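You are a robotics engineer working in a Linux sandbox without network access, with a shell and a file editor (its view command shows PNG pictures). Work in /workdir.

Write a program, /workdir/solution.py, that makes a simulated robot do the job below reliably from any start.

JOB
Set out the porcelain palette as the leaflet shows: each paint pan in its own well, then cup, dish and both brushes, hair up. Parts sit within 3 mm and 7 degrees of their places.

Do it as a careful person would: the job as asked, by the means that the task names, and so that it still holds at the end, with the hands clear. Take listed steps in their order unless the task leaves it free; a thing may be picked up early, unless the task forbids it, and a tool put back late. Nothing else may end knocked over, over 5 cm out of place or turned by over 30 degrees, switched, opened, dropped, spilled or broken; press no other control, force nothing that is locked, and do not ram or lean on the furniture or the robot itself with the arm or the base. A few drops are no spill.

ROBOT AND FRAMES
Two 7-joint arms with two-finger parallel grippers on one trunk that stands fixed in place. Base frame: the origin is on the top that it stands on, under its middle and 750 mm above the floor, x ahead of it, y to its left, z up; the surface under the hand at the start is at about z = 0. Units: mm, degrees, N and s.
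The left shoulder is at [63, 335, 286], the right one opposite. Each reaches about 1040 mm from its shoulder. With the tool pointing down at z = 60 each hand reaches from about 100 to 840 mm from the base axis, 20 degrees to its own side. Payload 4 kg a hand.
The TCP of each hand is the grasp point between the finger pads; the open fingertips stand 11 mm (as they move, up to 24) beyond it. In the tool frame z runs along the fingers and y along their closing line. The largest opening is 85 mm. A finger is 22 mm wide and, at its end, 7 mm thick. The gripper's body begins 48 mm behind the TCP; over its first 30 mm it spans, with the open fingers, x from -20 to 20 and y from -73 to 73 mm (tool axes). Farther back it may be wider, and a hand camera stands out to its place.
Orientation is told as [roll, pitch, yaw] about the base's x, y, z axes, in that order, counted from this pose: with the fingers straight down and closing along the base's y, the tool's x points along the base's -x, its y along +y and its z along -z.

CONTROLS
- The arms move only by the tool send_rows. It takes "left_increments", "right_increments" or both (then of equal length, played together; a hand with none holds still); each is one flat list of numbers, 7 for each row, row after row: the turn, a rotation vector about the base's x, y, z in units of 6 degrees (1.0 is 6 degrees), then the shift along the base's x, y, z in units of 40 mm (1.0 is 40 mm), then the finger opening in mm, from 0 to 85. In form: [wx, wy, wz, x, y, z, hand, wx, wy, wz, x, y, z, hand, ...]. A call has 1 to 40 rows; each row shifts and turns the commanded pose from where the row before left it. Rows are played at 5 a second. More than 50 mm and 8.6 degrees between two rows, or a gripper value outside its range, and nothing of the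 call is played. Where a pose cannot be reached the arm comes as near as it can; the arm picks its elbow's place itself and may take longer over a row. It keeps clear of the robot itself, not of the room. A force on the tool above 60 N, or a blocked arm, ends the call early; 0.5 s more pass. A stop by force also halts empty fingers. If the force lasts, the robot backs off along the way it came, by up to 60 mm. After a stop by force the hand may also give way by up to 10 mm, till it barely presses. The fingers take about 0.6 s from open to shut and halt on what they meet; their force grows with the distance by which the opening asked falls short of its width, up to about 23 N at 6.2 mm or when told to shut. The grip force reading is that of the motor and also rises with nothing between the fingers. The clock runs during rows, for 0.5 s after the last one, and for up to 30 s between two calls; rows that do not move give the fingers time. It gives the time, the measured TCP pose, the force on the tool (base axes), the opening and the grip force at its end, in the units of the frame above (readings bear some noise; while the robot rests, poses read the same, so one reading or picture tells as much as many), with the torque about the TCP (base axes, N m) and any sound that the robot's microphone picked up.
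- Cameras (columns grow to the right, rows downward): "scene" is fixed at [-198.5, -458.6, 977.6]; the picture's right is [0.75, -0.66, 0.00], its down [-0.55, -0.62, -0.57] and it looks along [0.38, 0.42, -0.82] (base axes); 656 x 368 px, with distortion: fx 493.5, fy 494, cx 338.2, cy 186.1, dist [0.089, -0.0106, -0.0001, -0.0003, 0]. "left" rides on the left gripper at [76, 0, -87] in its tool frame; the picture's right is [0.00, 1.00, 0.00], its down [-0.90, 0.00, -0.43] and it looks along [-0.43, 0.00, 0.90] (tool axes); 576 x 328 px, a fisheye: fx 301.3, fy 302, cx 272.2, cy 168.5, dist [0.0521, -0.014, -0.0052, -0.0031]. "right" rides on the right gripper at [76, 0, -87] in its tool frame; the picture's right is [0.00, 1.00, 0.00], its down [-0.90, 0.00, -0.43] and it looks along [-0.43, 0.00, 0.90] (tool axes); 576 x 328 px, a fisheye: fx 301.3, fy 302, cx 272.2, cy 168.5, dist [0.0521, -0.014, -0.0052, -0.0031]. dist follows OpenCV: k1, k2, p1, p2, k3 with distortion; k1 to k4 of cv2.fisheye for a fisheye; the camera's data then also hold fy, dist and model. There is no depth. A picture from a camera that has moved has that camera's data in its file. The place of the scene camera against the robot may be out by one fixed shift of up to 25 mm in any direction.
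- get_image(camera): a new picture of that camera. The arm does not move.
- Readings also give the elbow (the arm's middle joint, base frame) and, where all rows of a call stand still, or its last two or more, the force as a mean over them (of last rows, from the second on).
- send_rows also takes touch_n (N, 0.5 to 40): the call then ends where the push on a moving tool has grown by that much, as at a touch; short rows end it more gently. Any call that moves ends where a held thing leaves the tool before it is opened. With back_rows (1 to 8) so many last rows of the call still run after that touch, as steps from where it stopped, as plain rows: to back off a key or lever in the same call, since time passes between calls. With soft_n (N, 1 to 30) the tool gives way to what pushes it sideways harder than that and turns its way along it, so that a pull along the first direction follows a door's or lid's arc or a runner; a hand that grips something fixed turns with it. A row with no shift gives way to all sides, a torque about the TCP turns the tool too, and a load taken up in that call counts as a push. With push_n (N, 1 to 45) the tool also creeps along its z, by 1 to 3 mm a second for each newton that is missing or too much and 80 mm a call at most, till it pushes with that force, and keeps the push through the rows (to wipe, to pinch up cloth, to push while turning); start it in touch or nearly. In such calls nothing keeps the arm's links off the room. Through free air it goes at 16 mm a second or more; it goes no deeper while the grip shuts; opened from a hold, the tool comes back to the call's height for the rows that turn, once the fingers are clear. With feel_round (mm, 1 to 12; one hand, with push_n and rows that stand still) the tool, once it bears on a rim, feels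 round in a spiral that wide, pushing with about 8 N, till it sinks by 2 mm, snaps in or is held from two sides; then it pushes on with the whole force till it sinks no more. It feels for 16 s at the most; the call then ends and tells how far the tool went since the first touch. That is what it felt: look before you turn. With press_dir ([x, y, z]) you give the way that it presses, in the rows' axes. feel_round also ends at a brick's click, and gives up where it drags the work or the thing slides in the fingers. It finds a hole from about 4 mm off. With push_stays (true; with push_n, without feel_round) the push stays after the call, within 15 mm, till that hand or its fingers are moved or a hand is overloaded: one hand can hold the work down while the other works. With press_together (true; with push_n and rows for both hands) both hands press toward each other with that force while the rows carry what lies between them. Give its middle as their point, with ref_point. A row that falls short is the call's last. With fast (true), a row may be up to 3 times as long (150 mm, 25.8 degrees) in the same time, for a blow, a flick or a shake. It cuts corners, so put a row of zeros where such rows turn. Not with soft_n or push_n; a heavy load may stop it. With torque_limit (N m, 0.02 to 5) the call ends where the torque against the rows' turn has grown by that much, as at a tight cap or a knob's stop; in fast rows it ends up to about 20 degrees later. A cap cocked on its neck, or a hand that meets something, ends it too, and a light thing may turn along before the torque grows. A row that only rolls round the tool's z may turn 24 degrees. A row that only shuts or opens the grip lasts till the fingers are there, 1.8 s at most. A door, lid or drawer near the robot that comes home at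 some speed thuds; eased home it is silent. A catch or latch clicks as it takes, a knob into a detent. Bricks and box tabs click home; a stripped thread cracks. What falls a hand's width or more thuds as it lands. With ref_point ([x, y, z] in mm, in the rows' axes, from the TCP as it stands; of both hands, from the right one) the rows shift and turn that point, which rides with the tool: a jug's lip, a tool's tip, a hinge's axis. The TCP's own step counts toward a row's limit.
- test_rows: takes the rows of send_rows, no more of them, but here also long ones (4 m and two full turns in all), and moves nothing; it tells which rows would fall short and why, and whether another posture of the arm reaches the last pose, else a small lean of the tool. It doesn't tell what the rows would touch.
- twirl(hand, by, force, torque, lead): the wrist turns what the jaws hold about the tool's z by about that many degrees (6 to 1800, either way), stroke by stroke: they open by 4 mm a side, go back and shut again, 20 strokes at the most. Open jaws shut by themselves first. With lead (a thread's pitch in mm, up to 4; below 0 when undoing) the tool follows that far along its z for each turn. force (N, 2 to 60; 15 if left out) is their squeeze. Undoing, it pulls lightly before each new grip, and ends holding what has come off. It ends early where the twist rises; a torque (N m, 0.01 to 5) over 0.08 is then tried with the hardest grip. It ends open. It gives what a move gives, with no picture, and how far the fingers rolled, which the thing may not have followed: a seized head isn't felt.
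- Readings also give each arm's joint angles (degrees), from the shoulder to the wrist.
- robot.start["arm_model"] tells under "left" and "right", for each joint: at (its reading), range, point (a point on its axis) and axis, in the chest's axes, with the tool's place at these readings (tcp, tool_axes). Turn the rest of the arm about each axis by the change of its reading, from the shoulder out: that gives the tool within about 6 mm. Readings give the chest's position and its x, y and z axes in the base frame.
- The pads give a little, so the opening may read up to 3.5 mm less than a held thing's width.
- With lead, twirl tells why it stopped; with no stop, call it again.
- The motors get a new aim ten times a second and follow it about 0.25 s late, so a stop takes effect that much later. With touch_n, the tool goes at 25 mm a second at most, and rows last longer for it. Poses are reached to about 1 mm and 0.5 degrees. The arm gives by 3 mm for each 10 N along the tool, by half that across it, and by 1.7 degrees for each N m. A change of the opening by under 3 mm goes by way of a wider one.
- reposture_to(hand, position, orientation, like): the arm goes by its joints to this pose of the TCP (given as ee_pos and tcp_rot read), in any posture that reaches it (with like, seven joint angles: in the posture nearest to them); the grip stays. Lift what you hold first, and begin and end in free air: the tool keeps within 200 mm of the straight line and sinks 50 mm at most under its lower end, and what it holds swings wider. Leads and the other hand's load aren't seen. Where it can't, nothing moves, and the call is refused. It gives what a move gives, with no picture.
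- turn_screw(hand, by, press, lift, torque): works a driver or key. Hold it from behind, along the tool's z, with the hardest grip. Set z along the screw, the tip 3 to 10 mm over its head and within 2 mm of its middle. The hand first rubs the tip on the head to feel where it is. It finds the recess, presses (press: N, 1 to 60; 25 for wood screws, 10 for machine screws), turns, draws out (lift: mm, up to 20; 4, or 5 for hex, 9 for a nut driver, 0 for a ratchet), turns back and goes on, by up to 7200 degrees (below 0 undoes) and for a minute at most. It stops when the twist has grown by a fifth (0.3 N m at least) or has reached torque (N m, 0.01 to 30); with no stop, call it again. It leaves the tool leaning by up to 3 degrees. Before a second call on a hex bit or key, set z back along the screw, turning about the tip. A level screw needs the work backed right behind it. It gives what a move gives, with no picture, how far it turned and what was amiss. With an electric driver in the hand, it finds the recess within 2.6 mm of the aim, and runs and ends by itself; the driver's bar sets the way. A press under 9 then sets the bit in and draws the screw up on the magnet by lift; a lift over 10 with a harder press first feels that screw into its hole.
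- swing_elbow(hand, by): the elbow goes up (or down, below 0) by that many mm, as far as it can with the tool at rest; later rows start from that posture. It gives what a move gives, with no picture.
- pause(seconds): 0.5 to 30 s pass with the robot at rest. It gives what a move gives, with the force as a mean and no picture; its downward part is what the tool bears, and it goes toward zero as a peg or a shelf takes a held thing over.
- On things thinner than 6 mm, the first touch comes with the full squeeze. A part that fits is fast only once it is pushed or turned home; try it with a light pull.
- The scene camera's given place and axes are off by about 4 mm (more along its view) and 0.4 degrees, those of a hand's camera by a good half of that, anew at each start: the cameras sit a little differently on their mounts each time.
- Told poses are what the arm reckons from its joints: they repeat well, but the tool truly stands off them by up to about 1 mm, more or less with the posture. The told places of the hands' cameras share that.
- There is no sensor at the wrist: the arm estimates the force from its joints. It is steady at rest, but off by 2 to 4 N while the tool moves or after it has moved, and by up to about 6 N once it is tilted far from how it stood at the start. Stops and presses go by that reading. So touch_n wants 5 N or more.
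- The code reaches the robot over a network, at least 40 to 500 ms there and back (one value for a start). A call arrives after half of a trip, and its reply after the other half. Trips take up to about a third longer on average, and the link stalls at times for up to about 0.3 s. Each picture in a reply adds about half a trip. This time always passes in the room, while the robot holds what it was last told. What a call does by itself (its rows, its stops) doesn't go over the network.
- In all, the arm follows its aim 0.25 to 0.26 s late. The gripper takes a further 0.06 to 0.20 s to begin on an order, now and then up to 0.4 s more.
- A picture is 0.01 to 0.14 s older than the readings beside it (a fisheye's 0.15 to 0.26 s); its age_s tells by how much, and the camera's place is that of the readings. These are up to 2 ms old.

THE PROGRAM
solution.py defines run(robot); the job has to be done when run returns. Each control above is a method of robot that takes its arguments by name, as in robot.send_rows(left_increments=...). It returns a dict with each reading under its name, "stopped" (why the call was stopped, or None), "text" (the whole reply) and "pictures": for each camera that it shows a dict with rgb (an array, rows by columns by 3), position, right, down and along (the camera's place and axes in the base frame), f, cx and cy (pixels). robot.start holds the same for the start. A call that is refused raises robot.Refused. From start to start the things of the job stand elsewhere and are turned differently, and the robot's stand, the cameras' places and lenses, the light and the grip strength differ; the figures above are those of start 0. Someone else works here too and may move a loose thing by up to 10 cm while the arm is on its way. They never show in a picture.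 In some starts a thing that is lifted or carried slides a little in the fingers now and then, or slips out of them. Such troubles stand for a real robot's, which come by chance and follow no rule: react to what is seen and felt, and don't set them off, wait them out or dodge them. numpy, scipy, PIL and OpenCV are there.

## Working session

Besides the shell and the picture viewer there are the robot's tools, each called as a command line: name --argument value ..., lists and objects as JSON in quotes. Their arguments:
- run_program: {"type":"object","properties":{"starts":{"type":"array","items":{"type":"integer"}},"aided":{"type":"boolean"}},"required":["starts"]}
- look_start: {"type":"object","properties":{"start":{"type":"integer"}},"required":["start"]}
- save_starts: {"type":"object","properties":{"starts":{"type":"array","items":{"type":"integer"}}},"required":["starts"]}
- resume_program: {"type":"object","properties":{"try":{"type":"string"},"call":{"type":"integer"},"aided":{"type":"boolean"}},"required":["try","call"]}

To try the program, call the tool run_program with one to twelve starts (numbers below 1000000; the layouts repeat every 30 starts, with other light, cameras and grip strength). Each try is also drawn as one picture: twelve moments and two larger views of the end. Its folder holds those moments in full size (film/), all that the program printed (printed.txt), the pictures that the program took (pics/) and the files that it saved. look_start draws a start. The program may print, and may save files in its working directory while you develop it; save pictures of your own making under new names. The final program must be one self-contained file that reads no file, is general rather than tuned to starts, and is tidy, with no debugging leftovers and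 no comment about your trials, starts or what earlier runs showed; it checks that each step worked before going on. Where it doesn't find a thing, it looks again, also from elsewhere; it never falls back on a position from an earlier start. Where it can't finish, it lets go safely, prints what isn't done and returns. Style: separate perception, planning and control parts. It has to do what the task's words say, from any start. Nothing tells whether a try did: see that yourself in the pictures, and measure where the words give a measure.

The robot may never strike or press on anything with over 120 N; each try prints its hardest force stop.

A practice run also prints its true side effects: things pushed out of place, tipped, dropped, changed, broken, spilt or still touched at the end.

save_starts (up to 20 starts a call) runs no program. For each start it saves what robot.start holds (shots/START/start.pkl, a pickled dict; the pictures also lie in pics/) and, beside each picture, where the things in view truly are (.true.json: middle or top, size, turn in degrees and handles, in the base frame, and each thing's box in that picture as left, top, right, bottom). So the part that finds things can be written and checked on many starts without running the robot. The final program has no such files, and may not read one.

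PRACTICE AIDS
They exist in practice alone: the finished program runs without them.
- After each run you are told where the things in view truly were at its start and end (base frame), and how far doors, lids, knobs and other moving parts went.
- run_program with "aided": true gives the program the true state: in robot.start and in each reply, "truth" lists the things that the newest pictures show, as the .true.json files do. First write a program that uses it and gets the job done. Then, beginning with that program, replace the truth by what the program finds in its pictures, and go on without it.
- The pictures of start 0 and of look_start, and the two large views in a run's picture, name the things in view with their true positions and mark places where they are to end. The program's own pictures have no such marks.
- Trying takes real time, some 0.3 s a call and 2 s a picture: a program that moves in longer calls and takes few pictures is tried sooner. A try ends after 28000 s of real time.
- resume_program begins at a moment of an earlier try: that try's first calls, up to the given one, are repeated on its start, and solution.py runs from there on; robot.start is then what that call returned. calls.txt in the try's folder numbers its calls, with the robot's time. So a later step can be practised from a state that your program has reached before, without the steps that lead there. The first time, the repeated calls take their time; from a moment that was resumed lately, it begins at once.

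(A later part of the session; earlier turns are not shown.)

```bash
cd /workdir && ls -la . src dev runs | head -100 && wc -l src/*.py
```

```text
.:
total 124
drwxr-xr-x  9 agent agent  4096 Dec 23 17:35 .
drwxr-xr-x 22 root  root   4096 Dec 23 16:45 ..
drwxr-xr-x  2 agent agent  4096 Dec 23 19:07 dev
drwxr-xr-x  2 agent agent  4096 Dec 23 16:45 pics
drwxr-xr-x 28 agent agent  4096 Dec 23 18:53 runs
drwxr-xr-x 32 agent agent  4096 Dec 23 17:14 shots
-rw-r--r--  1 agent agent 84737 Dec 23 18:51 solution.py
drwxr-xr-x  2 agent agent  4096 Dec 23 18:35 src
drwxr-xr-x  3 agent agent  4096 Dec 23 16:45 start0
drwxr-xr-x  2 agent agent  4096 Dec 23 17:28 view

dev:
total 212
drwxr-xr-x 2 agent agent   4096 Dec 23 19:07 .
drwxr-xr-x 9 agent agent   4096 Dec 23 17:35 ..
-rw-r--r-- 1 agent agent   4369 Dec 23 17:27 ba.py
-rw-r--r-- 1 agent agent   7344 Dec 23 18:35 ba2.py
-rw-r--r-- 1 agent agent    941 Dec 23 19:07 brief.py
-rw-r--r-- 1 agent agent    265 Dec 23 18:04 build.py
-rw-r--r-- 1 agent agent    967 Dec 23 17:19 cam.py
-rw-r--r-- 1 agent agent   2683 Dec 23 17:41 colfit.py
-rw-r--r-- 1 agent agent    800 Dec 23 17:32 collect.py
-rw-r--r-- 1 agent agent 109093 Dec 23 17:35 colors.pkl
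-rw-r--r-- 1 agent agent   1504 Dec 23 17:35 colors.py
-rw-r--r-- 1 agent agent   1239 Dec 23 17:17 explore_base.py
-rw-r--r-- 1 agent agent   4252 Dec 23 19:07 hooks.py
-rw-r--r-- 1 agent agent   2680 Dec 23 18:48 lib.py
-rw-r--r-- 1 agent agent    445 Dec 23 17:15 mont.py
-rw-r--r-- 1 agent agent    805 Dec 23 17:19 sheet.py
-rw-r--r-- 1 agent agent   1038 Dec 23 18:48 t_cal.py
-rw-r--r-- 1 agent agent   1135 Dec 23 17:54 t_crop.py
-rw-r--r-- 1 agent agent   2291 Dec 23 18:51 t_plan.py
-rw-r--r-- 1 agent agent    383 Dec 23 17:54 t_prof.py
-rw-r--r-- 1 agent agent   1007 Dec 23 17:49 t_room.py
-rw-r--r-- 1 agent agent   2279 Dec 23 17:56 t_spot.py
-rw-r--r-- 1 agent agent    435 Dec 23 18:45 t_x.py
-rw-r--r-- 1 agent agent    304 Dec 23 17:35 truth.py

runs:
total 112
drwxr-xr-x 28 agent agent 4096 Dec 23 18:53 .
drwxr-xr-x  9 agent agent 4096 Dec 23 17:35 ..
drwxr-xr-x  3 agent agent 4096 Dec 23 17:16 003_start3
drwxr-xr-x  4 agent agent 4096 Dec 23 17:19 004_start3
drwxr-xr-x  4 agent agent 4096 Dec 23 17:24 005_start3
drwxr-xr-x  4 agent agent 4096 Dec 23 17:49 006_start0
drwxr-xr-x  4 agent agent 4096 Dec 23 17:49 006_start1
drwxr-xr-x  4 agent agent 4096 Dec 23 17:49 006_start10
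drwxr-xr-x  4 agent agent 4096 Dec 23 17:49 006_start11
drwxr-xr-x  4 agent agent 4096 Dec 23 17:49 006_start13
drwxr-xr-x  4 agent agent 4096 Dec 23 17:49 006_start14
drwxr-xr-x  4 agent agent 4096 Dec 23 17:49 006_start21
drwxr-xr-x  4 agent agent 4096 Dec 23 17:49 006_start24
drwxr-xr-x  4 agent agent 4096 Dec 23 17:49 006_start25
drwxr-xr-x  4 agent agent 4096 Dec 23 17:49 006_start29
drwxr-xr-x  4 agent agent 4096 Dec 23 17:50 006_start5
drwxr-xr-x  4 agent agent 4096 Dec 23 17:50 006_start8
drwxr-xr-x  4 agent agent 4096 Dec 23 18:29 007_start0
drwxr-xr-x  4 agent agent 4096 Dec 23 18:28 007_start3
drwxr-xr-x  4 agent agent 4096 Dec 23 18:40 008_start0
drwxr-xr-x  4 agent agent 4096 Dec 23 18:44 009_start0
drwxr-xr-x  4 agent agent 4096 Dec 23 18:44 009_start3
drwxr-xr-x  4 agent agent 4096 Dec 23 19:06 010_start0
drwxr-xr-x  4 agent agent 4096 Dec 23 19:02 010_start10
drwxr-xr-x  4 agent agent 4096 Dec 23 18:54 010_start11
drwxr-xr-x  4 agent agent 4096 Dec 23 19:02 010_start3
drwxr-xr-x  4 agent agent 4096 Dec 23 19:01 010_start5
drwxr-xr-x  4 agent agent 4096 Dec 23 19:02 010_start8

src:
total 116
drwxr-xr-x 2 agent agent  4096 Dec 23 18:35 .
drwxr-xr-x 9 agent agent  4096 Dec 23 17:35 ..
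-rw-r--r-- 1 agent agent   508 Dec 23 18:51 00_head.py
-rw-r--r-- 1 agent agent  3122 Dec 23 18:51 10_geometry.py
-rw-r--r-- 1 agent agent  4383 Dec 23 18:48 20_facts.py
-rw-r--r-- 1 agent agent  4459 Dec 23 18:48 30_pictures.py
-rw-r--r-- 1 agent agent 10428 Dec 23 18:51 32_outlines.py
-rw-r--r-- 1 agent agent 13719 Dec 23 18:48 34_search.py
-rw-r--r-- 1 agent agent  8500 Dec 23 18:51 40_world.py
-rw-r--r-- 1 agent agent 17051 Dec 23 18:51 50_planning.py
-rw-r--r-- 1 agent agent  4653 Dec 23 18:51 60_control.py
-rw-r--r-- 1 agent agent 13677 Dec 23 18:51 70_job.py
   16 src/00_head.py
  106 src/10_geometry.py
  101 src/20_facts.py
  117 src/30_pictures.py
  224 src/32_outlines.py
  271 src/34_search.py
  171 src/40_world.py
  329 src/50_planning.py
  115 src/60_control.py
  312 src/70_job.py
 1762 total
```

```bash
cd /workdir && cat src/00_head.py src/10_geometry.py src/20_facts.py src/30_pictures.py
```

```text
"""Sets out the porcelain palette as its leaflet shows.

The hand cameras survey the table and are calibrated on the palette. Then each part in turn is
looked at closely, gripped, measured in the hand against its well, eased in by touch and checked.
"""
import itertools
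import math
from dataclasses import dataclass, replace
from functools import partial

import cv2
import numpy as np
from scipy import ndimage
from scipy.optimize import linear_sum_assignment
from scipy.spatial.transform import Rotation

# ----------------------------------------------------------------------------
# Geometry: poses are 4 x 4 matrices, lengths mm, angles degrees
# ----------------------------------------------------------------------------

X, Y, Z = np.eye(3)
TOOL_DOWN = np.diag([-1.0, 1.0, -1.0, 1.0])


def make_pose(position=(0, 0, 0), axes=None):
    pose = np.eye(4)
    pose[:3, 3] = position
    if axes is not None:
        pose[:3, :3] = axes
    return pose


def shift(x=0.0, y=0.0, z=0.0):
    return make_pose((x, y, z))


def turn(rotation_vector):
    return make_pose(axes=cv2.Rodrigues(np.radians(np.asarray(rotation_vector, float)))[0])


def nudge(six):
    """The pose for a shift (first three numbers) and a rotation vector (last three)."""
    return shift(*six[:3]) @ turn(six[3:6])


def flat_pose(x, y, z, yaw):
    return shift(x, y, z) @ turn(Z * yaw)


def levelled(pose):
    return flat_pose(*pose[:2, 3], 0, yaw_of(pose))


def inverse(pose):
    return make_pose(-pose[:3, :3].T @ pose[:3, 3], pose[:3, :3].T)


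def carry(pose, points):
    return np.asarray(points, float) @ pose[:3, :3].T + pose[:3, 3]


def place_of(pose):
    return pose[:3, 3].copy()


def bearing_of(direction):
    return math.degrees(math.atan2(direction[1], direction[0]))


def yaw_of(pose):
    return bearing_of(pose[:3, 0])


def turn_between(start, end):
    """The rotation vector, in base axes, that takes one pose's axes to another's."""
    return Rotation.from_matrix(end[:3, :3] @ start[:3, :3].T).as_rotvec(degrees=True)


def gap_between(first, second):
    return float(np.linalg.norm(first[:3, 3] - second[:3, 3]))


def angle_between(first, second):
    cosine = np.dot(first, second) / (np.linalg.norm(first) * np.linalg.norm(second))
    return math.degrees(math.acos(np.clip(cosine, -1, 1)))


def wrap(angle, period=360.0):
    return (angle + period / 2) % period - period / 2


def unit(vectors):
    vectors = np.asarray(vectors, float)
    return vectors / (np.linalg.norm(vectors, axis=-1, keepdims=True) + 1e-12)


class Box:
    """A block, given by two opposite corners in the frame of a pose, with a round padding all over."""

    def __init__(self, pose, low, high, padding=0.0):
        low, high = np.asarray(low, float), np.asarray(high, float)
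        self.pose = pose @ shift(*(low + high) / 2)
        self.half = np.abs(high - low) / 2
        self.padding = padding

    def grown(self, margin):
        return Box(self.pose, -self.half, self.half, self.padding + margin)

    def local(self, points):
        return (np.asarray(points, float) - self.pose[:3, 3]) @ self.pose[:3, :3]

    def hides(self, eye, points):
        """Whether the block lies between an eye and each of the points."""
        start = self.local(eye)
        way = self.local(points) - start
        way = np.where(np.abs(way) < 1e-9, 1e-9, way)
        half = self.half + 0.9 * self.padding
        first, second = (-half - start) / way, (half - start) / way
        enter, leave = np.minimum(first, second).max(-1), np.maximum(first, second).min(-1)
        return (enter < leave) & (enter < 1) & (leave > 0)


# ----------------------------------------------------------------------------
# The things of the job. A part's frame lies in the middle of its underside, z up as it is to
# stand; the palette's frame lies on the table, x along the rows of wells.
# ----------------------------------------------------------------------------


@dataclass(frozen=True)
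class Kind:
    name: str
    size: tuple
    same_at: tuple  # turns about z that leave the shape as it was

    def box(self, pose, margin=0.0):
        x, y, z = self.size
        return Box(pose, (-x / 2 - margin, -y / 2 - margin, -margin),
                   (x / 2 + margin, y / 2 + margin, z + margin))


ANY_TURN = tuple(range(0, 360, 15))
PAN = Kind("pan", (21.0, 32.0, 16.0), (0, 180))
CUP = Kind("cup", (50.0, 50.0, 50.0), ANY_TURN)
DISH = Kind("dish", (50.0, 50.0, 20.0), (0, 90, 180, 270))
BRUSH = Kind("brush", (8.5, 8.5, 178.0), ANY_TURN)
PALETTE = Kind("palette", (260.0, 175.0, 15.5), (0,))
REST = Kind("brush rest", (114.0, 90.0, 22.0), (0, 180))

PALETTE_TOP = PALETTE.size[2]
WELL_FLOOR = 9.5
WELL_PLAY = {PAN: 0.55, CUP: 0.8, DISH: 0.8}
SOCKET_TOP, SOCKET_FLOOR = 46.0, 9.5
SOCKET_RADIUS, HOLE_RADIUS = 9.6, 4.4
SHELL_TOP, PAINT_TOP = 14.0, 15.2
HANDLE_LENGTH, FERRULE_END = 125.0, 149.0
AXIS_ON_REST, REST_PLATE, REST_MIDDLE = 20.0, 8.0, 85.0
LEAFLET_WIDTH, LEAFLET_LENGTH, LEAFLET_DEPTH, LEAFLET_SLOPE = 420.0, 300.0, 190.0, 54.0

# The paints in the leaflet's order, each as it looks in the light that gives the table TABLE_RGB.
PAINTS = {
    "yellow": (275, 235, 80), "orange": (219, 140, 88), "red": (229, 64, 63),
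    "pink": (240, 143, 182), "purple": (140, 81, 168), "blue": (62, 90, 193),
    "teal": (60, 173, 168), "green": (70, 153, 54), "ochre": (204, 152, 65),
    "brown": (122, 71, 51), "grey": (170, 166, 166), "black": (60, 53, 49),
}
TABLE_RGB = (145, 90, 78)
PAN_NAMES = [paint + " pan" for paint in PAINTS]

# What the leaflet shows: the kind of each part and its seat in the palette, in the order of work.
SEATS = {name: (PAN, shift(41.0 * (index % 6 - 2.5), -8.5 - 51.0 * (index // 6), WELL_FLOOR))
         for index, name in enumerate(PAN_NAMES)}
SEATS["cup"] = (CUP, shift(-92.0, 51.5, WELL_FLOOR))
SEATS["dish"] = (DISH, shift(-18.0, 51.5, WELL_FLOOR))
SEATS["red brush"] = (BRUSH, shift(56.0, 51.5, SOCKET_FLOOR))
SEATS["black brush"] = (BRUSH, shift(100.0, 51.5, SOCKET_FLOOR))
BRUSH_NAMES = [name for name, (kind, _) in SEATS.items() if kind is BRUSH]


def socket_boxes(palette):
    low, high = (-SOCKET_RADIUS, -SOCKET_RADIUS, 0), (SOCKET_RADIUS, SOCKET_RADIUS, SOCKET_TOP - 0.1)
    return [Box(palette @ shift(*SEATS[name][1][:2, 3]), low, high) for name in BRUSH_NAMES]


def leaflet_box(foot):
    """The leaning sheet and the room behind it; foot is the middle of its lower edge."""
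    return Box(foot @ turn(-Y * LEAFLET_SLOPE), (-100, -LEAFLET_WIDTH / 2, -200),
               (LEAFLET_LENGTH, LEAFLET_WIDTH / 2, 2))


# ----------------------------------------------------------------------------
# The robot
# ----------------------------------------------------------------------------

SIDES = {"left": 1, "right": -1}
SHOULDERS = {side: np.array([60.0, sign * 330.0, 286.0]) for side, sign in SIDES.items()}
UPPER_ARM, FOREARM, WRIST_TO_TCP = 420.8, 314.4, 309.5
COLUMN_RADIUS, POLE_RADIUS = 47.0, 52.0
FINGER_WIDTH, FULL_OPENING = 22.0, 85.0


def fingertip(opening):
    """How far the fingertips stand beyond the TCP."""
    return float(np.interp(opening, (0, 21, 50, 70, 85), (24, 24, 21, 16, 11)))


def finger_boxes(tool, opening):
    """The fingers as a camera sees them, with the shade that lies right beside the pads."""
    tip, gap = fingertip(opening), opening / 2 - 2.0
    boxes = []
    for sign in (1, -1):
        boxes += [Box(tool, (-12, sign * gap, tip - 40), (12, sign * (gap + 11), tip + 1)),
                  Box(tool, (-14, sign * gap, tip - 62), (14, sign * (gap + 24), tip - 22)),
                  Box(tool, (-20, sign * min(gap, 20), -80), (20, sign * 75, tip - 48))]
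    return boxes


def fixed_robot_boxes():
    """The arms' columns, and the foot and the bracket of the camera's pole."""
    level = np.eye(4)
    columns = [Box(level, shoulder * (1, 1, 0), shoulder, COLUMN_RADIUS) for shoulder in SHOULDERS.values()]
    return columns + [Box(level, 0 * Z, 40 * Z, POLE_RADIUS), Box(level, (-115, -32, 50), (58, 32, 120))]


# ----------------------------------------------------------------------------
# Perception: pictures and colours
# ----------------------------------------------------------------------------


class Camera:
    """A hand's fisheye camera: its lens, and its mount as a pose in the tool's frame."""

    def __init__(self, picture, tool):
        self.size = np.array(picture["rgb"].shape[1::-1])
        self.focal = np.array([picture["f"], picture["fy"]], float)
        self.middle = np.array([picture["cx"], picture["cy"]], float)
        self.bend = np.r_[np.asarray(picture["dist"], float)[::-1], 1.0]
        axes = np.array([picture[key] for key in ("right", "down", "along")], float).T
        self.mount = inverse(tool) @ make_pose(picture["position"], Rotation.from_matrix(axes).as_matrix())

    def pixels(self, points):
        """The pixels of points given in the camera's frame."""
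        radius = np.hypot(points[..., 0], points[..., 1]) + 1e-9
        angle = np.arctan2(radius, points[..., 2])
        capped = np.minimum(angle, 1.2)
        scale = angle * np.polyval(self.bend, capped * capped) / radius
        return self.middle + self.focal * points[..., :2] * scale[..., None]


class View:
    """What a camera has before it with the tool at a pose; without a picture, a view in prospect."""

    def __init__(self, camera, tool, opening, rgb=None):
        self.camera, self.tool = camera, tool
        self.fingers = finger_boxes(tool, opening)
        self.rgb = None if rgb is None else np.asarray(rgb, np.float32)

    @property
    def pose(self):
        return self.tool @ self.camera.mount

    @property
    def eye(self):
        return place_of(self.pose)

    def project(self, points):
        return self.camera.pixels(carry(inverse(self.pose), points))

    def sample(self, pixels):
        grid = np.asarray(pixels, np.float32).reshape(-1, pixels.shape[-2], 2)
        colours = cv2.remap(self.rgb, grid, None, cv2.INTER_LINEAR, borderMode=cv2.BORDER_REPLICATE)
        return colours.reshape(pixels.shape[:-1] + (3,))

    def colours(self, points):
        return self.sample(self.project(points))

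    def frames(self, points):
        pixels = self.project(points)
        return ((pixels > 4) & (pixels < self.camera.size - 5)).all(-1)

    def sees(self, points, blockers=()):
        seen, eye = self.frames(points), self.eye
        for box in [*self.fingers, *blockers]:
            seen[seen] = ~box.hides(eye, points[seen])
        return seen

    def slant(self, point):
        """The angle between the vertical and the line of sight to a point."""
        return angle_between(self.eye - point, Z)


def is_table(rgb):
    red, green, blue = np.moveaxis(rgb, -1, 0)
    return (red > 1.15 * green) & (red < 2.3 * green) & (np.abs(green - blue) < 0.55 * (red - green))


def is_white(rgb):
    red, green, blue = np.moveaxis(rgb, -1, 0)
    return (green > 0.86 * red) & (green > 120) & (blue > 0.75 * green) & (red > 0.86 * blue)


def is_wood(rgb):
    red, green, blue = np.moveaxis(rgb, -1, 0)
    return (red >= green) & (green - blue > 0.55 * (red - green)) & (blue < 0.85 * green)


def is_bluish(rgb):
    return rgb[..., 2] > 1.03 * rgb[..., 0]


def is_pale(rgb):
    return (rgb[..., 1] > 0.92 * rgb[..., 0]) & (rgb[..., 1] > 0.92 * rgb[..., 2])


def is_scarlet(rgb):
    red, green, blue = np.moveaxis(rgb, -1, 0)
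    return (red > 1.85 * green) & (red > 1.85 * blue) & (red > 70)


def is_black(rgb):
    return (rgb.max(-1) < 135) & (rgb[..., 0] < 1.35 * rgb[..., 1] + 6)


def paint_misfits(colour, table):
    """How badly a colour fits each paint, given the table's colour in the same light.

    Each paint is tried under a range of brightness and glare; overexposed channels count as equal.
    """
    gamma, clipped = 2.2, 240.0
    cast = np.asarray(table, float) / TABLE_RGB
    light = (cast[0] * np.sqrt(cast / cast[1])) ** gamma
    paints = (np.array(list(PAINTS.values())) / 255.0) ** gamma
    brightness = np.linspace(-1, 1, 21)[:, None]
    glare = np.r_[0, np.geomspace(0.004, 1.2, 24)]
    linear = paints[:, None, None, :] * np.exp(brightness)[..., None] + glare[:, None]
    expected = np.minimum(255 * (light * linear) ** (1 / gamma), clipped)
    misfit = (((expected - np.minimum(colour, clipped)) / 7) ** 2).sum(-1)
    misfit = (misfit + (brightness / 0.18) ** 2 + glare / 0.07).min((1, 2))
    return np.log1p((misfit - misfit.min()) / (4 + misfit.min()))
```

```bash
cd /workdir && cat src/32_outlines.py src/34_search.py
```

```text
# ----------------------------------------------------------------------------
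# Perception: fitting the edges of known shapes to a picture
# ----------------------------------------------------------------------------
# An outline is an array of edge points in a thing's frame. Each has three rows: its place, the
# direction of the edge, and the direction that leads off the face which the edge bounds.
# A face is an outline and points that show the face's colour, or None if it is white.
# A shape is a function that gives a thing's faces as an eye in the thing's frame sees them.


def rectangle(middle, width, depth, spacing=4.0):
    edges = []
    for out, across, length in ((X, width, depth), (-X, width, depth), (Y, depth, width), (-Y, depth, width)):
        along = np.cross(Z, out)
        for step in np.linspace(2.5 - length / 2, length / 2 - 2.5, max(2, round(length / spacing))):
            edges.append((middle + out * across / 2 + along * step, along, out))
    return np.array(edges)


def circle(middle, radius, count):
    angles = np.arange(count) * 2 * np.pi / count
    out = np.c_[np.cos(angles), np.sin(angles), 0 * angles]
    return np.stack([middle + out * radius, np.cross(Z, out), out], 1)


def hollow(outline):
    return outline * np.array([1, 1, -1])[:, None]


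def near_side(outline, eye, least=0.0):
    """The edges whose sides face an eye, at more than a least sine."""
    return outline[(unit(eye - outline[:, 0]) * outline[:, 2]).sum(1) > least]


def far_side(outline, eye):
    return near_side(hollow(outline), eye) * np.array([1, 1, -1])[:, None]


def shifted(outline, offset):
    return outline + np.outer((1, 0, 0), offset)


def foot_face(outline, eye):
    """The lower edge of the walls that an eye sees."""
    foot = near_side(outline, eye, 0.25)
    return foot, foot[:, 0] + 6 * Z


def rim_of(name):
    """The edge of a part's well or hole, in the palette's frame."""
    kind, seat = SEATS[name]
    if kind is BRUSH:
        return circle(np.r_[seat[:2, 3], SOCKET_TOP], HOLE_RADIUS, 16)
    middle, (width, depth) = np.r_[seat[:2, 3], PALETTE_TOP], np.array(kind.size[:2]) + 2 * WELL_PLAY[kind]
    return circle(middle, width / 2, 28) if kind is CUP else rectangle(middle, width, depth, 6.0)


RIMS = {name: rim_of(name) for name in SEATS}
SOCKET_EDGES = np.concatenate([circle(np.r_[SEATS[name][1][:2, 3], SOCKET_TOP], SOCKET_RADIUS, 16)
                               for name in BRUSH_NAMES])
PALETTE_FOOT = rectangle(0 * Z, *PALETTE.size[:2], 6.0)
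PAINT_EDGES = rectangle(0 * Z, 19.0, 30.0, 2.5)
PAINT_CORE = rectangle(Z * PAINT_TOP, 8.0, 16.0, 2.0)[:, 0]
PAN_FOOT = rectangle(Z * 1.0, 21.0, 32.0, 2.5)
DISH_TOP = np.concatenate([rectangle(Z * 20.0, 50.0, 50.0), hollow(rectangle(Z * 20.0, 42.2, 42.2))])
DISH_CORE = rectangle(Z * 20.0, 46.0, 46.0)[:, 0]
DISH_FOOT = rectangle(0 * Z, 49.6, 49.6)
CUP_TOP = np.concatenate([circle(Z * 49.0, 24.9, 48), hollow(circle(Z * 49.8, 22.3, 36))])
CUP_CORE = circle(Z * 50.0, 23.5, 36)[:, 0]
CUP_FOOT = circle(0 * Z, 24.6, 48)
HANDLE_CORE = np.arange(10.0, HANDLE_LENGTH - 4, 4.0)[:, None] * Z


def pan_shape(eye):
    return [(shifted(far_side(PAINT_EDGES, eye), Z * PAINT_TOP), PAINT_CORE),
            (shifted(hollow(near_side(PAINT_EDGES, eye)), Z * SHELL_TOP), None), foot_face(PAN_FOOT, eye)]


def cup_shape(eye):
    return [(CUP_TOP, CUP_CORE), foot_face(CUP_FOOT, eye)]


def dish_shape(eye):
    return [(DISH_TOP, DISH_CORE), foot_face(DISH_FOOT, eye)]


def brush_shape(eye):
    aside = unit(np.cross(Z, eye))
    toward, radius = np.cross(aside, Z), BRUSH.size[0] / 2
    edges = [(point + sign * radius * aside, Z, sign * aside) for point in HANDLE_CORE for sign in (1, -1)]
    for step in np.linspace(-1.5, 1.5, 4):
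        edges.append((Z * HANDLE_LENGTH + radius * toward + step * aside, aside, Z))
        edges.append((np.sign(eye[2]) * 2.0 * toward + step * aside, aside, -Z))
    return [(np.array(edges), HANDLE_CORE)]


def palette_shape(filled, eye):
    """The palette with the parts of those names in their seats."""
    edges = [near_side(PALETTE_FOOT, eye), shifted(far_side(PALETTE_FOOT, eye), Z * PALETTE_TOP), SOCKET_EDGES]
    edges += [hollow(near_side(rim, eye) if name in filled else rim) for name, rim in RIMS.items()]
    faces = [(np.concatenate(edges), None)]
    for seat in (place_of(SEATS[name][1]) for name in filled if name in PAN_NAMES):
        faces += [(shifted(outline[::3], seat), core if core is None else core + seat)
                  for outline, core in pan_shape(eye - seat)[:2]]
    return faces


SHAPES = {PAN: pan_shape, CUP: cup_shape, DISH: dish_shape, BRUSH: brush_shape}


def visible_edges(view, shape, pose, blockers):
    """The edges of a thing that a view shows, and for each the colour of its face."""
    faces = shape(carry(inverse(pose), view.eye))
    outline = np.concatenate([edges for edges, _ in faces])
    seen, colours = view.sees(carry(pose, outline[:, 0]), blockers), []
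    for edges, core in faces:
        colour = np.full(3, 255.0)
        if core is not None and len(edges):
            core = carry(pose, core)
            core = core[view.sees(core)]
            colour = np.median(view.colours(core), 0) if len(core) else colour * np.nan
        colours += [colour] * len(edges)
    colours = np.array(colours)
    seen &= ~np.isnan(colours[:, 0])
    return outline[seen], colours[seen]


class EdgeMarks:
    """Where a picture shows the edges of a thing that is expected at a pose in the camera's frame."""

    def __init__(self, view, shape, pose, reach, blockers):
        self.view = view
        outline, colours = visible_edges(view, shape, view.pose @ pose, blockers)
        points, along, out = outline.transpose(1, 0, 2)
        self.in_view = len(points)
        self.points, self.found, self.normal = points, np.zeros((0, 2)), np.zeros((0, 2))
        if not self.in_view:
            return
        pixels, ahead, beyond = (view.camera.pixels(carry(pose, points + step / 2)) for step in (0, along, out))
        tangent = unit(ahead - pixels)
        normal = tangent[:, ::-1] * (1, -1)
        normal *= np.sign(((beyond - pixels) * normal).sum(1))[:, None]
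        offset, clear = self.steepest_departure(pixels, tangent, normal, colours, reach)
        self.points, self.normal = points[clear], normal[clear]
        self.found = (pixels + normal * offset[:, None])[clear]

    def steepest_departure(self, pixels, tangent, normal, colours, reach):
        """Across each edge, where the colour leaves the face's colour most sharply."""
        steps = np.arange(-reach - 1, reach + 1.01, 0.25)
        across = pixels[:, None] + steps[:, None] * normal[:, None]
        profile = sum(self.view.sample(across + side * tangent[:, None]) for side in (-1, 0, 1)) / 3
        departure = np.linalg.norm(profile - colours[:, None], axis=2)
        rise = 4 * ndimage.gaussian_filter1d(departure, 2, axis=1, order=1)
        best = np.argmax((rise / (1 + (steps / reach) ** 2))[:, 4:-4], 1) + 4
        before, peak, after = (rise[np.arange(len(best)), best + step] for step in (-1, 0, 1))
        fine = np.clip(0.5 * (before - after) / np.minimum(before - 2 * peak + after, -1e-6), -2, 2)
        return steps[best] + 0.25 * fine, (peak > 8) & (np.abs(fine) < 2)

    def misses(self, pose):
        """How many pixels each edge would lie off its mark with the thing at this pose."""
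        return ((self.view.camera.pixels(carry(pose, self.points)) - self.found) * self.normal).sum(1)


def fit_edges(views, shape, layout, spread, reaches, blockers=()):
    """Finds the numbers for which layout(numbers), the thing's pose in each camera, fits best.

    Each number is expected within its spread of zero. Also gives how many edge points agree, and
    how many are in view.
    """
    spread = np.asarray(spread, float)
    scaled = np.zeros(len(spread))

    def misses(values):
        return np.concatenate([mark.misses(pose) for mark, pose in zip(marks, layout(values * spread))])

    for reach in reaches:
        marks = [EdgeMarks(view, shape, pose, reach, blockers)
                 for view, pose in zip(views, layout(scaled * spread))]
        miss = misses(scaled)
        slopes = np.stack([(misses(scaled + 0.01 * step) - miss) / 0.01 for step in np.eye(len(spread))], 1)
        for tolerance in np.array([0.7, 0.5, 0.35, 0.25, 0.25]) * reach:
            weighted = slopes.T / (1 + (miss / tolerance) ** 2) ** 2 / max(0.6, reach / 4) ** 2
            step = np.linalg.solve(weighted @ slopes + np.eye(len(spread)), weighted @ miss + scaled)
            scaled, miss = scaled - step, miss - slopes @ step
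    return scaled * spread, int((np.abs(miss) < 1).sum()), sum(mark.in_view for mark in marks)


@dataclass
class Fit:
    pose: np.ndarray
    agreeing: int
    in_view: int

    @property
    def support(self):
        return self.agreeing / max(self.in_view, 1)


def fit_pose(view, shape, guess, spread, reaches, blockers=(), pivot=None):
    """Refines a thing's pose in one view; spread bounds its shifts and turns in the pivot's frame."""
    pivot = guess if pivot is None else pivot
    camera, from_pivot = inverse(view.pose), inverse(pivot) @ guess
    numbers, agreeing, in_view = fit_edges(
        [view], shape, lambda six: [camera @ pivot @ nudge(six) @ from_pivot], spread, reaches, blockers)
    return Fit(pivot @ nudge(numbers) @ from_pivot, agreeing, in_view)


def fit_held(view, kind, held, grip_depth, spread):
    """Refines the pose of a part between the pads; spread is in the tool's axes, about the grip."""
    return fit_pose(view, SHAPES[kind], view.tool @ held, spread, (8, 4, 2.5), pivot=view.tool @ shift(z=grip_depth))


def calibrate(views, palette, blockers):
    """Fits the palette's pose and one camera's mount to views taken at several wrist turns."""
    def layout(numbers):
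        placed = palette @ nudge(numbers[:6])
        return [inverse(view.pose @ nudge(numbers[6:12]) @ nudge(numbers[12 + 6 * index:])) @ placed
                for index, view in enumerate(views)]

    spread = [10, 10, 0.2, 0.02, 0.02, 3] + [4, 4, 4, 0.3, 0.3, 0.3] + [0.3, 0.3, 0.3, 0.05, 0.05, 0.05] * len(views)
    numbers, agreeing, in_view = fit_edges(
        views, partial(palette_shape, ()), layout, spread, (14, 10, 7, 5, 3, 2), blockers)
    return Fit(palette @ nudge(numbers[:6]), agreeing, in_view), views[0].camera.mount @ nudge(numbers[6:12])


# ----------------------------------------------------------------------------
# Perception: searching views for things
# ----------------------------------------------------------------------------


def level_grid(low, high, step, height):
    """Points over the table; the first index runs along x and the second along y."""
    x, y = np.meshgrid(np.arange(low[0], high[0], step), np.arange(low[1], high[1], step), indexing="ij")
    return np.stack([x, y, np.full_like(x, height)], -1)


def share_of_views(views, grid, test, blockers=()):
    """For each point, the share of the views in which its colour passes a test; NaN if unseen."""
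    passed, seen = np.zeros(grid.shape[:2]), np.zeros(grid.shape[:2])
    for view in views:
        sees = view.sees(grid, blockers)
        seen += sees
        passed += sees & test(view.colours(grid))
    return np.where(seen > 0, passed / np.maximum(seen, 1), np.nan)


def best_pattern(grid, values, patches, yaws):
    """Where a pattern of patches (x, y, length, width, weight) collects most of a map's values."""
    step = grid[1, 0, 0] - grid[0, 0, 0]
    best = (-np.inf, None)
    for yaw in yaws:
        reach = int(max(math.hypot(abs(x) + length / 2, abs(y) + width / 2)
                        for x, y, length, width, _ in patches) / step) + 1
        local = carry(turn(-Z * yaw), level_grid((-reach, -reach), (reach + 1, reach + 1), 1.0, 0) * step)
        kernel = 0
        for x, y, length, width, weight in patches:
            cover = np.clip(((length / 2, width / 2) - np.abs(local[..., :2] - (x, y))) / step + 0.5, 0, 1).prod(-1)
            kernel = kernel + weight * cover / cover.sum()
        scores = cv2.filter2D(values.astype(np.float32), -1, kernel.astype(np.float32), borderType=cv2.BORDER_CONSTANT)
        index = np.unravel_index(scores.argmax(), scores.shape)
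        if scores[index] > best[0]:
            best = (float(scores[index]), flat_pose(*grid[index][:2], 0, yaw))
    return best


def find_table(views):
    """The table's low and high corners in x and y, as far as the views show it."""
    grid = level_grid((100, -1100), (1100, 1100), 6.0, 0)
    labels, _ = ndimage.label(ndimage.binary_opening(share_of_views(views, grid, is_table) > 0.55, iterations=2))
    if not labels.any():
        return None
    top = labels == np.bincount(labels[labels > 0]).argmax()
    x = grid[top.sum(1) > 0.25 * top.sum(1).max(), 0, 0]
    y = grid[0, top.sum(0) > 0.35 * top.sum(0).max(), 1]
    return np.array([0.0, y.min()]), np.array([x.max(), y.max()])


def find_leaflet(views, table):
    """The middle of the leaflet's lower edge, with x pointing behind it."""
    grid = level_grid(*table, 3.0, 0)
    white = np.nan_to_num(share_of_views(views, grid, is_white))
    ends = [(10, sign * (LEAFLET_WIDTH / 2 + 15), 20, 30, -0.2) for sign in (1, -1)]
    patches = [(10, 0, 20, LEAFLET_WIDTH, 1.0), (-10, 0, 20, LEAFLET_WIDTH, -0.6)] + ends
    score, foot = best_pattern(grid, white, patches, np.arange(-30, 31, 2))
    return foot if score > 0.5 else None


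def find_palette(views, table, blockers):
    """The palette's rough pose: a white oblong, turned so that its sockets' holes fall on dark spots."""
    grid = level_grid(*table, 3.0, PALETTE_TOP)
    white = np.nan_to_num(share_of_views(views, grid, is_white, blockers), nan=0.3)
    length, width = PALETTE.size[:2]
    patches = [(0, 0, length - 40, width - 40, 0.2)]
    for sign, (inset, weight) in itertools.product((1, -1), ((-6, 0.2), (6, -0.25))):
        patches += [(sign * (length / 2 + inset), 0, 12, width, weight), (0, sign * (width / 2 + inset), length, 12, weight)]
    score, pose = best_pattern(grid, white, patches, np.arange(0, 180, 2))
    if score < 0.45:
        return None

    def hole_darkness(palette):
        total = 0.0
        for view, name in itertools.product(views, BRUSH_NAMES):
            around = level_grid((-10, -10), (11, 11), 2.0, SOCKET_TOP) + np.r_[SEATS[name][1][:2, 3], 0]
            points = carry(palette, around)
            if view.sees(points, blockers).all():
                brightness = view.colours(points)[..., 1]
                total += 1 - np.percentile(brightness, 5) / np.percentile(brightness, 80)
        return total

    return max((pose, pose @ turn(Z * 180)), key=hole_darkness)


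class EdgeMap:
    """A view seen from above, with its edges as complex numbers of twice their direction."""

    HEIGHT, STEP, BORDER = 15.0, 1.5, 60

    def __init__(self, view, table):
        self.eye = view.eye
        border = self.STEP * self.BORDER
        reach = min(1.3 * self.eye[2], 480) + border
        low = np.maximum(self.eye[:2] - reach, table[0] - border)
        high = np.maximum(np.minimum(self.eye[:2] + reach, table[1] + border), low + 20)
        coarse = level_grid(low, high, 4 * self.STEP, self.HEIGHT)
        self.grid = cv2.resize(coarse, None, fx=4, fy=4)
        rgb = view.sample(cv2.resize(view.project(coarse).astype(np.float32), None, fx=8, fy=8))
        rgb = cv2.GaussianBlur(rgb, (0, 0), 1.0)
        along_y, along_x = (cv2.Sobel(rgb, -1, *order, scale=0.25 / self.STEP) for order in ((1, 0), (0, 1)))
        parts = [cv2.transform(part, np.ones((1, 3))) for part in (along_x ** 2 - along_y ** 2, 2 * along_x * along_y)]
        real, imaginary, self.rgb = (cv2.resize(image, self.grid.shape[1::-1], interpolation=cv2.INTER_AREA)
                                     for image in (*parts, rgb))
        self.strength = np.hypot(real, imaginary)
        self.field = (real + 1j * imaginary) / (self.strength + 15.0)
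        on_table = ((self.grid[..., :2] > low + border) & (self.grid[..., :2] < high - border - 12)).all(-1)
        self.usable = on_table & (cv2.resize(view.frames(coarse).astype(np.float32), None, fx=4, fy=4) > 0.99)

    def nearby(self, values, width):
        """The mean of a map over a square of that many mm round each point."""
        return ndimage.uniform_filter(np.asarray(values, np.float32), int(width / self.STEP) | 1)

    def matches(self, sides, height, yaws, seeds, least, apart, plain=()):
        """Flat poses at which all sides of an outline lie on edges, and the plain points on none."""
        scale = (self.eye[2] - self.HEIGHT) / max(self.eye[2] - height, 0.6 * self.eye[2])
        cells = np.flatnonzero(seeds & self.usable)

        def at(values, points):
            offsets = np.round(points[:, :2] * scale / self.STEP).astype(int) @ (values.shape[1], 1)
            return values.ravel().take(offsets[:, None] + cells, mode="clip")

        rough = self.strength / (self.strength + 400.0)
        best, best_yaw = np.zeros(len(cells)), np.zeros(len(cells))
        for yaw in yaws:
            spin = turn(Z * yaw)
            scores = []
            for side in sides:
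                expected = ((carry(spin, side[:, 2]) @ (1, -1j, 0)) ** 2).astype(np.complex64)
                scores.append((at(self.field, carry(spin, side[:, 0])) * expected[:, None]).real.mean(0))
            score = 0.6 * np.mean(scores, 0) + 0.4 * np.min(scores, 0)
            if len(plain):
                score -= 0.5 * at(rough, carry(spin, plain)).mean(0)
            best_yaw[score > best] = yaw
            best = np.maximum(best, score)
        places = self.eye + (self.grid.reshape(-1, 3)[cells] - self.eye) / scale
        found = []
        while len(best) and best.max() > least:
            index = best.argmax()
            found.append((float(best[index]), flat_pose(*places[index, :2], 0, best_yaw[index])))
            best[np.linalg.norm(places - places[index], axis=1) < apart] = 0
        return found


def sides_of(outline):
    """The straight sides of a rectangle's outline."""
    return [outline[outline[:, 2] @ out > 0.5] for out in (X, -X, Y, -Y)]


def lying(flat, axis_height):
    """The pose of a brush whose handle has its middle at a flat pose, with the hair along its x."""
    return flat @ shift(-HANDLE_LENGTH / 2, 0, axis_height) @ turn(Y * 90)


@dataclass
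class Sighting:
    kind: Kind
    pose: np.ndarray
    strength: float
    distance: float
    name: str = None
    misfits: np.ndarray = None


FLAT_SPREAD = (4, 4, 0.01, 0.01, 0.01, 8)


def table_around(view, kind, pose, blockers):
    """The share of a ring round a thing that shows bare table, and the table's colour there."""
    ring = carry(pose, rectangle(Z * kind.size[2] / 2, kind.size[0] + 26, kind.size[1] + 26, 3.0)[:, 0])
    colours = view.colours(ring)[view.sees(ring, [*blockers, kind.box(pose, 2)])]
    bare = colours[is_table(colours)]
    return len(bare) / max(len(colours), 12), np.median(bare, 0) if len(bare) else None


def shows_whole(view, kind, pose, blockers):
    outline = np.concatenate([edges for edges, _ in SHAPES[kind](carry(inverse(pose), view.eye))])
    return view.slant(place_of(pose)) < 52 and view.sees(carry(pose, outline[:, 0]), blockers).mean() > 0.93


def standing_candidates(edges, kind):
    bare = edges.nearby(is_table(edges.rgb), 90) > 0.3
    if kind is PAN:
        seeds = bare & (edges.nearby(edges.strength, 5) < 500) & (edges.nearby(np.abs(edges.field), 36) > 0.2)
        sides = sides_of(rectangle(0 * Z, 20.0, 31.0, 5.0))
        return edges.matches(sides, 15.0, range(0, 180, 10), seeds, 0.45, 17, PAINT_CORE[::3])
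    if kind is DISH:
        seeds = bare & (edges.nearby(is_pale(edges.rgb), 40) > 0.6)
        return edges.matches(sides_of(rectangle(0 * Z, 48.0, 48.0, 7.0)), 20.0, range(0, 90, 6), seeds, 0.6, 40)
    seeds = bare & (edges.nearby(is_bluish(edges.rgb), 55) > 0.1)
    return edges.matches(np.split(circle(0 * Z, 24.0, 36), 6), 50.0, [0], seeds, 0.65, 40)


def spot_standing(view, edges, kind, blockers):
    """Sightings of pans, the cup or the dish standing on the table."""
    sightings = []
    for strength, guess in standing_candidates(edges, kind):
        if not shows_whole(view, kind, guess, blockers):
            continue
        bare, table_colour = table_around(view, kind, guess, blockers)
        if bare < 0.5:
            continue
        distance = gap_between(view.pose, guess)
        reach = 900 / distance + 1
        fit = fit_pose(view, SHAPES[kind], guess, FLAT_SPREAD, (reach, reach / 2 + 1, 2), blockers)
        pose = fit.pose if fit.support > 0.3 and gap_between(fit.pose, guess) < 5 else guess
        sighting = Sighting(kind, pose, strength, distance, None if kind is PAN else kind.name)
        if kind is PAN:
            sighting.misfits = paint_misfits(np.median(view.colours(carry(pose, PAINT_CORE)), 0), table_colour)
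        sightings.append(sighting)
    return sightings


def spot_brushes(view, edges, blockers):
    """Sightings of brushes that lie on their rest or on the table."""
    flanks = sides_of(rectangle(0 * Z, HANDLE_LENGTH, BRUSH.size[0], 8.0))[2:]
    sides = [half for flank in flanks for half in np.array_split(flank, 2)]
    sightings = []
    for name, is_handle in zip(BRUSH_NAMES, (is_scarlet, is_black)):
        handle = is_handle(edges.rgb)
        seeds = handle & (edges.nearby(handle, 24) < 0.6)
        for strength, flat in edges.matches(sides, edges.HEIGHT, np.arange(0, 180, 2.5), seeds, 0.6, 20)[:10]:
            beside = carry(flat, [(x, y, edges.HEIGHT) for x in range(-40, 41, 5) for y in (-12, 12)])
            on_rest, on_table = (test(view.colours(beside)).mean() for test in (is_wood, is_table))
            if on_rest + on_table < 0.7:
                continue
            height = AXIS_ON_REST if on_rest > 0.4 else BRUSH.size[0] / 2
            flat[:2, 3] += (flat[:2, 3] - view.eye[:2]) * (edges.HEIGHT - height) / (view.eye[2] - edges.HEIGHT)
            guess = along_handle(view, flat, height, is_handle, blockers)
            if guess is None or not shows_whole(view, BRUSH, guess, blockers):
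                continue
            fit = fit_pose(view, brush_shape, guess, (0.01, 3, 3, 2, 0.01, 0.01), (4, 3, 2), blockers)
            if fit.support > 0.5:
                sightings.append(Sighting(BRUSH, fit.pose, strength, gap_between(view.pose, fit.pose), name))
                break
    return sightings


def along_handle(view, flat, axis_height, is_handle, blockers):
    """Slides along a line to where a whole handle lies, and tells by the ferrule where the hair is."""
    line = carry(flat, level_grid((-160, -3), (161, 3.1), 1.0, axis_height))
    colours = view.colours(line)
    handle = is_handle(colours).mean(1) > 0.25
    length = int(HANDLE_LENGTH)
    window = np.r_[np.full(8, -1.0), np.ones(length), np.full(8, -1.0)]
    scores = np.correlate(handle.astype(float), window)[25:-25]
    start = int(np.flatnonzero(scores >= scores.max() - 0.5).mean()) + 33
    if scores.max() < 0.8 * length or not view.sees(line[start - 22:start + length + 22], blockers).all():
        return None
    before, after = (colours[end:end + 18] for end in (start - 21, start + length + 3))
    lead = is_table(before).mean() - is_table(after).mean()
    if abs(lead) < 0.3:
        return None
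    return lying(flat @ shift(start + length / 2 - 160.5) @ turn(Z * (0 if lead > 0 else 180)), axis_height)


def spot_things(view, table, blockers):
    """All that a view shows; of two sightings that overlap, the larger or clearer one counts."""
    edges = EdgeMap(view, table)
    sightings = spot_brushes(view, edges, blockers)
    for kinds in ((CUP, DISH), (PAN,)):
        found = [sighting for kind in kinds for sighting in spot_standing(view, edges, kind, blockers)]
        for new in sorted(found, key=lambda sighting: -sighting.strength):
            top = carry(new.pose, Z * (new.kind.size[2] - 1))
            if not any(old.kind.box(old.pose, 6).hides(view.eye, top) for old in sightings):
                sightings.append(new)
    return sightings
```

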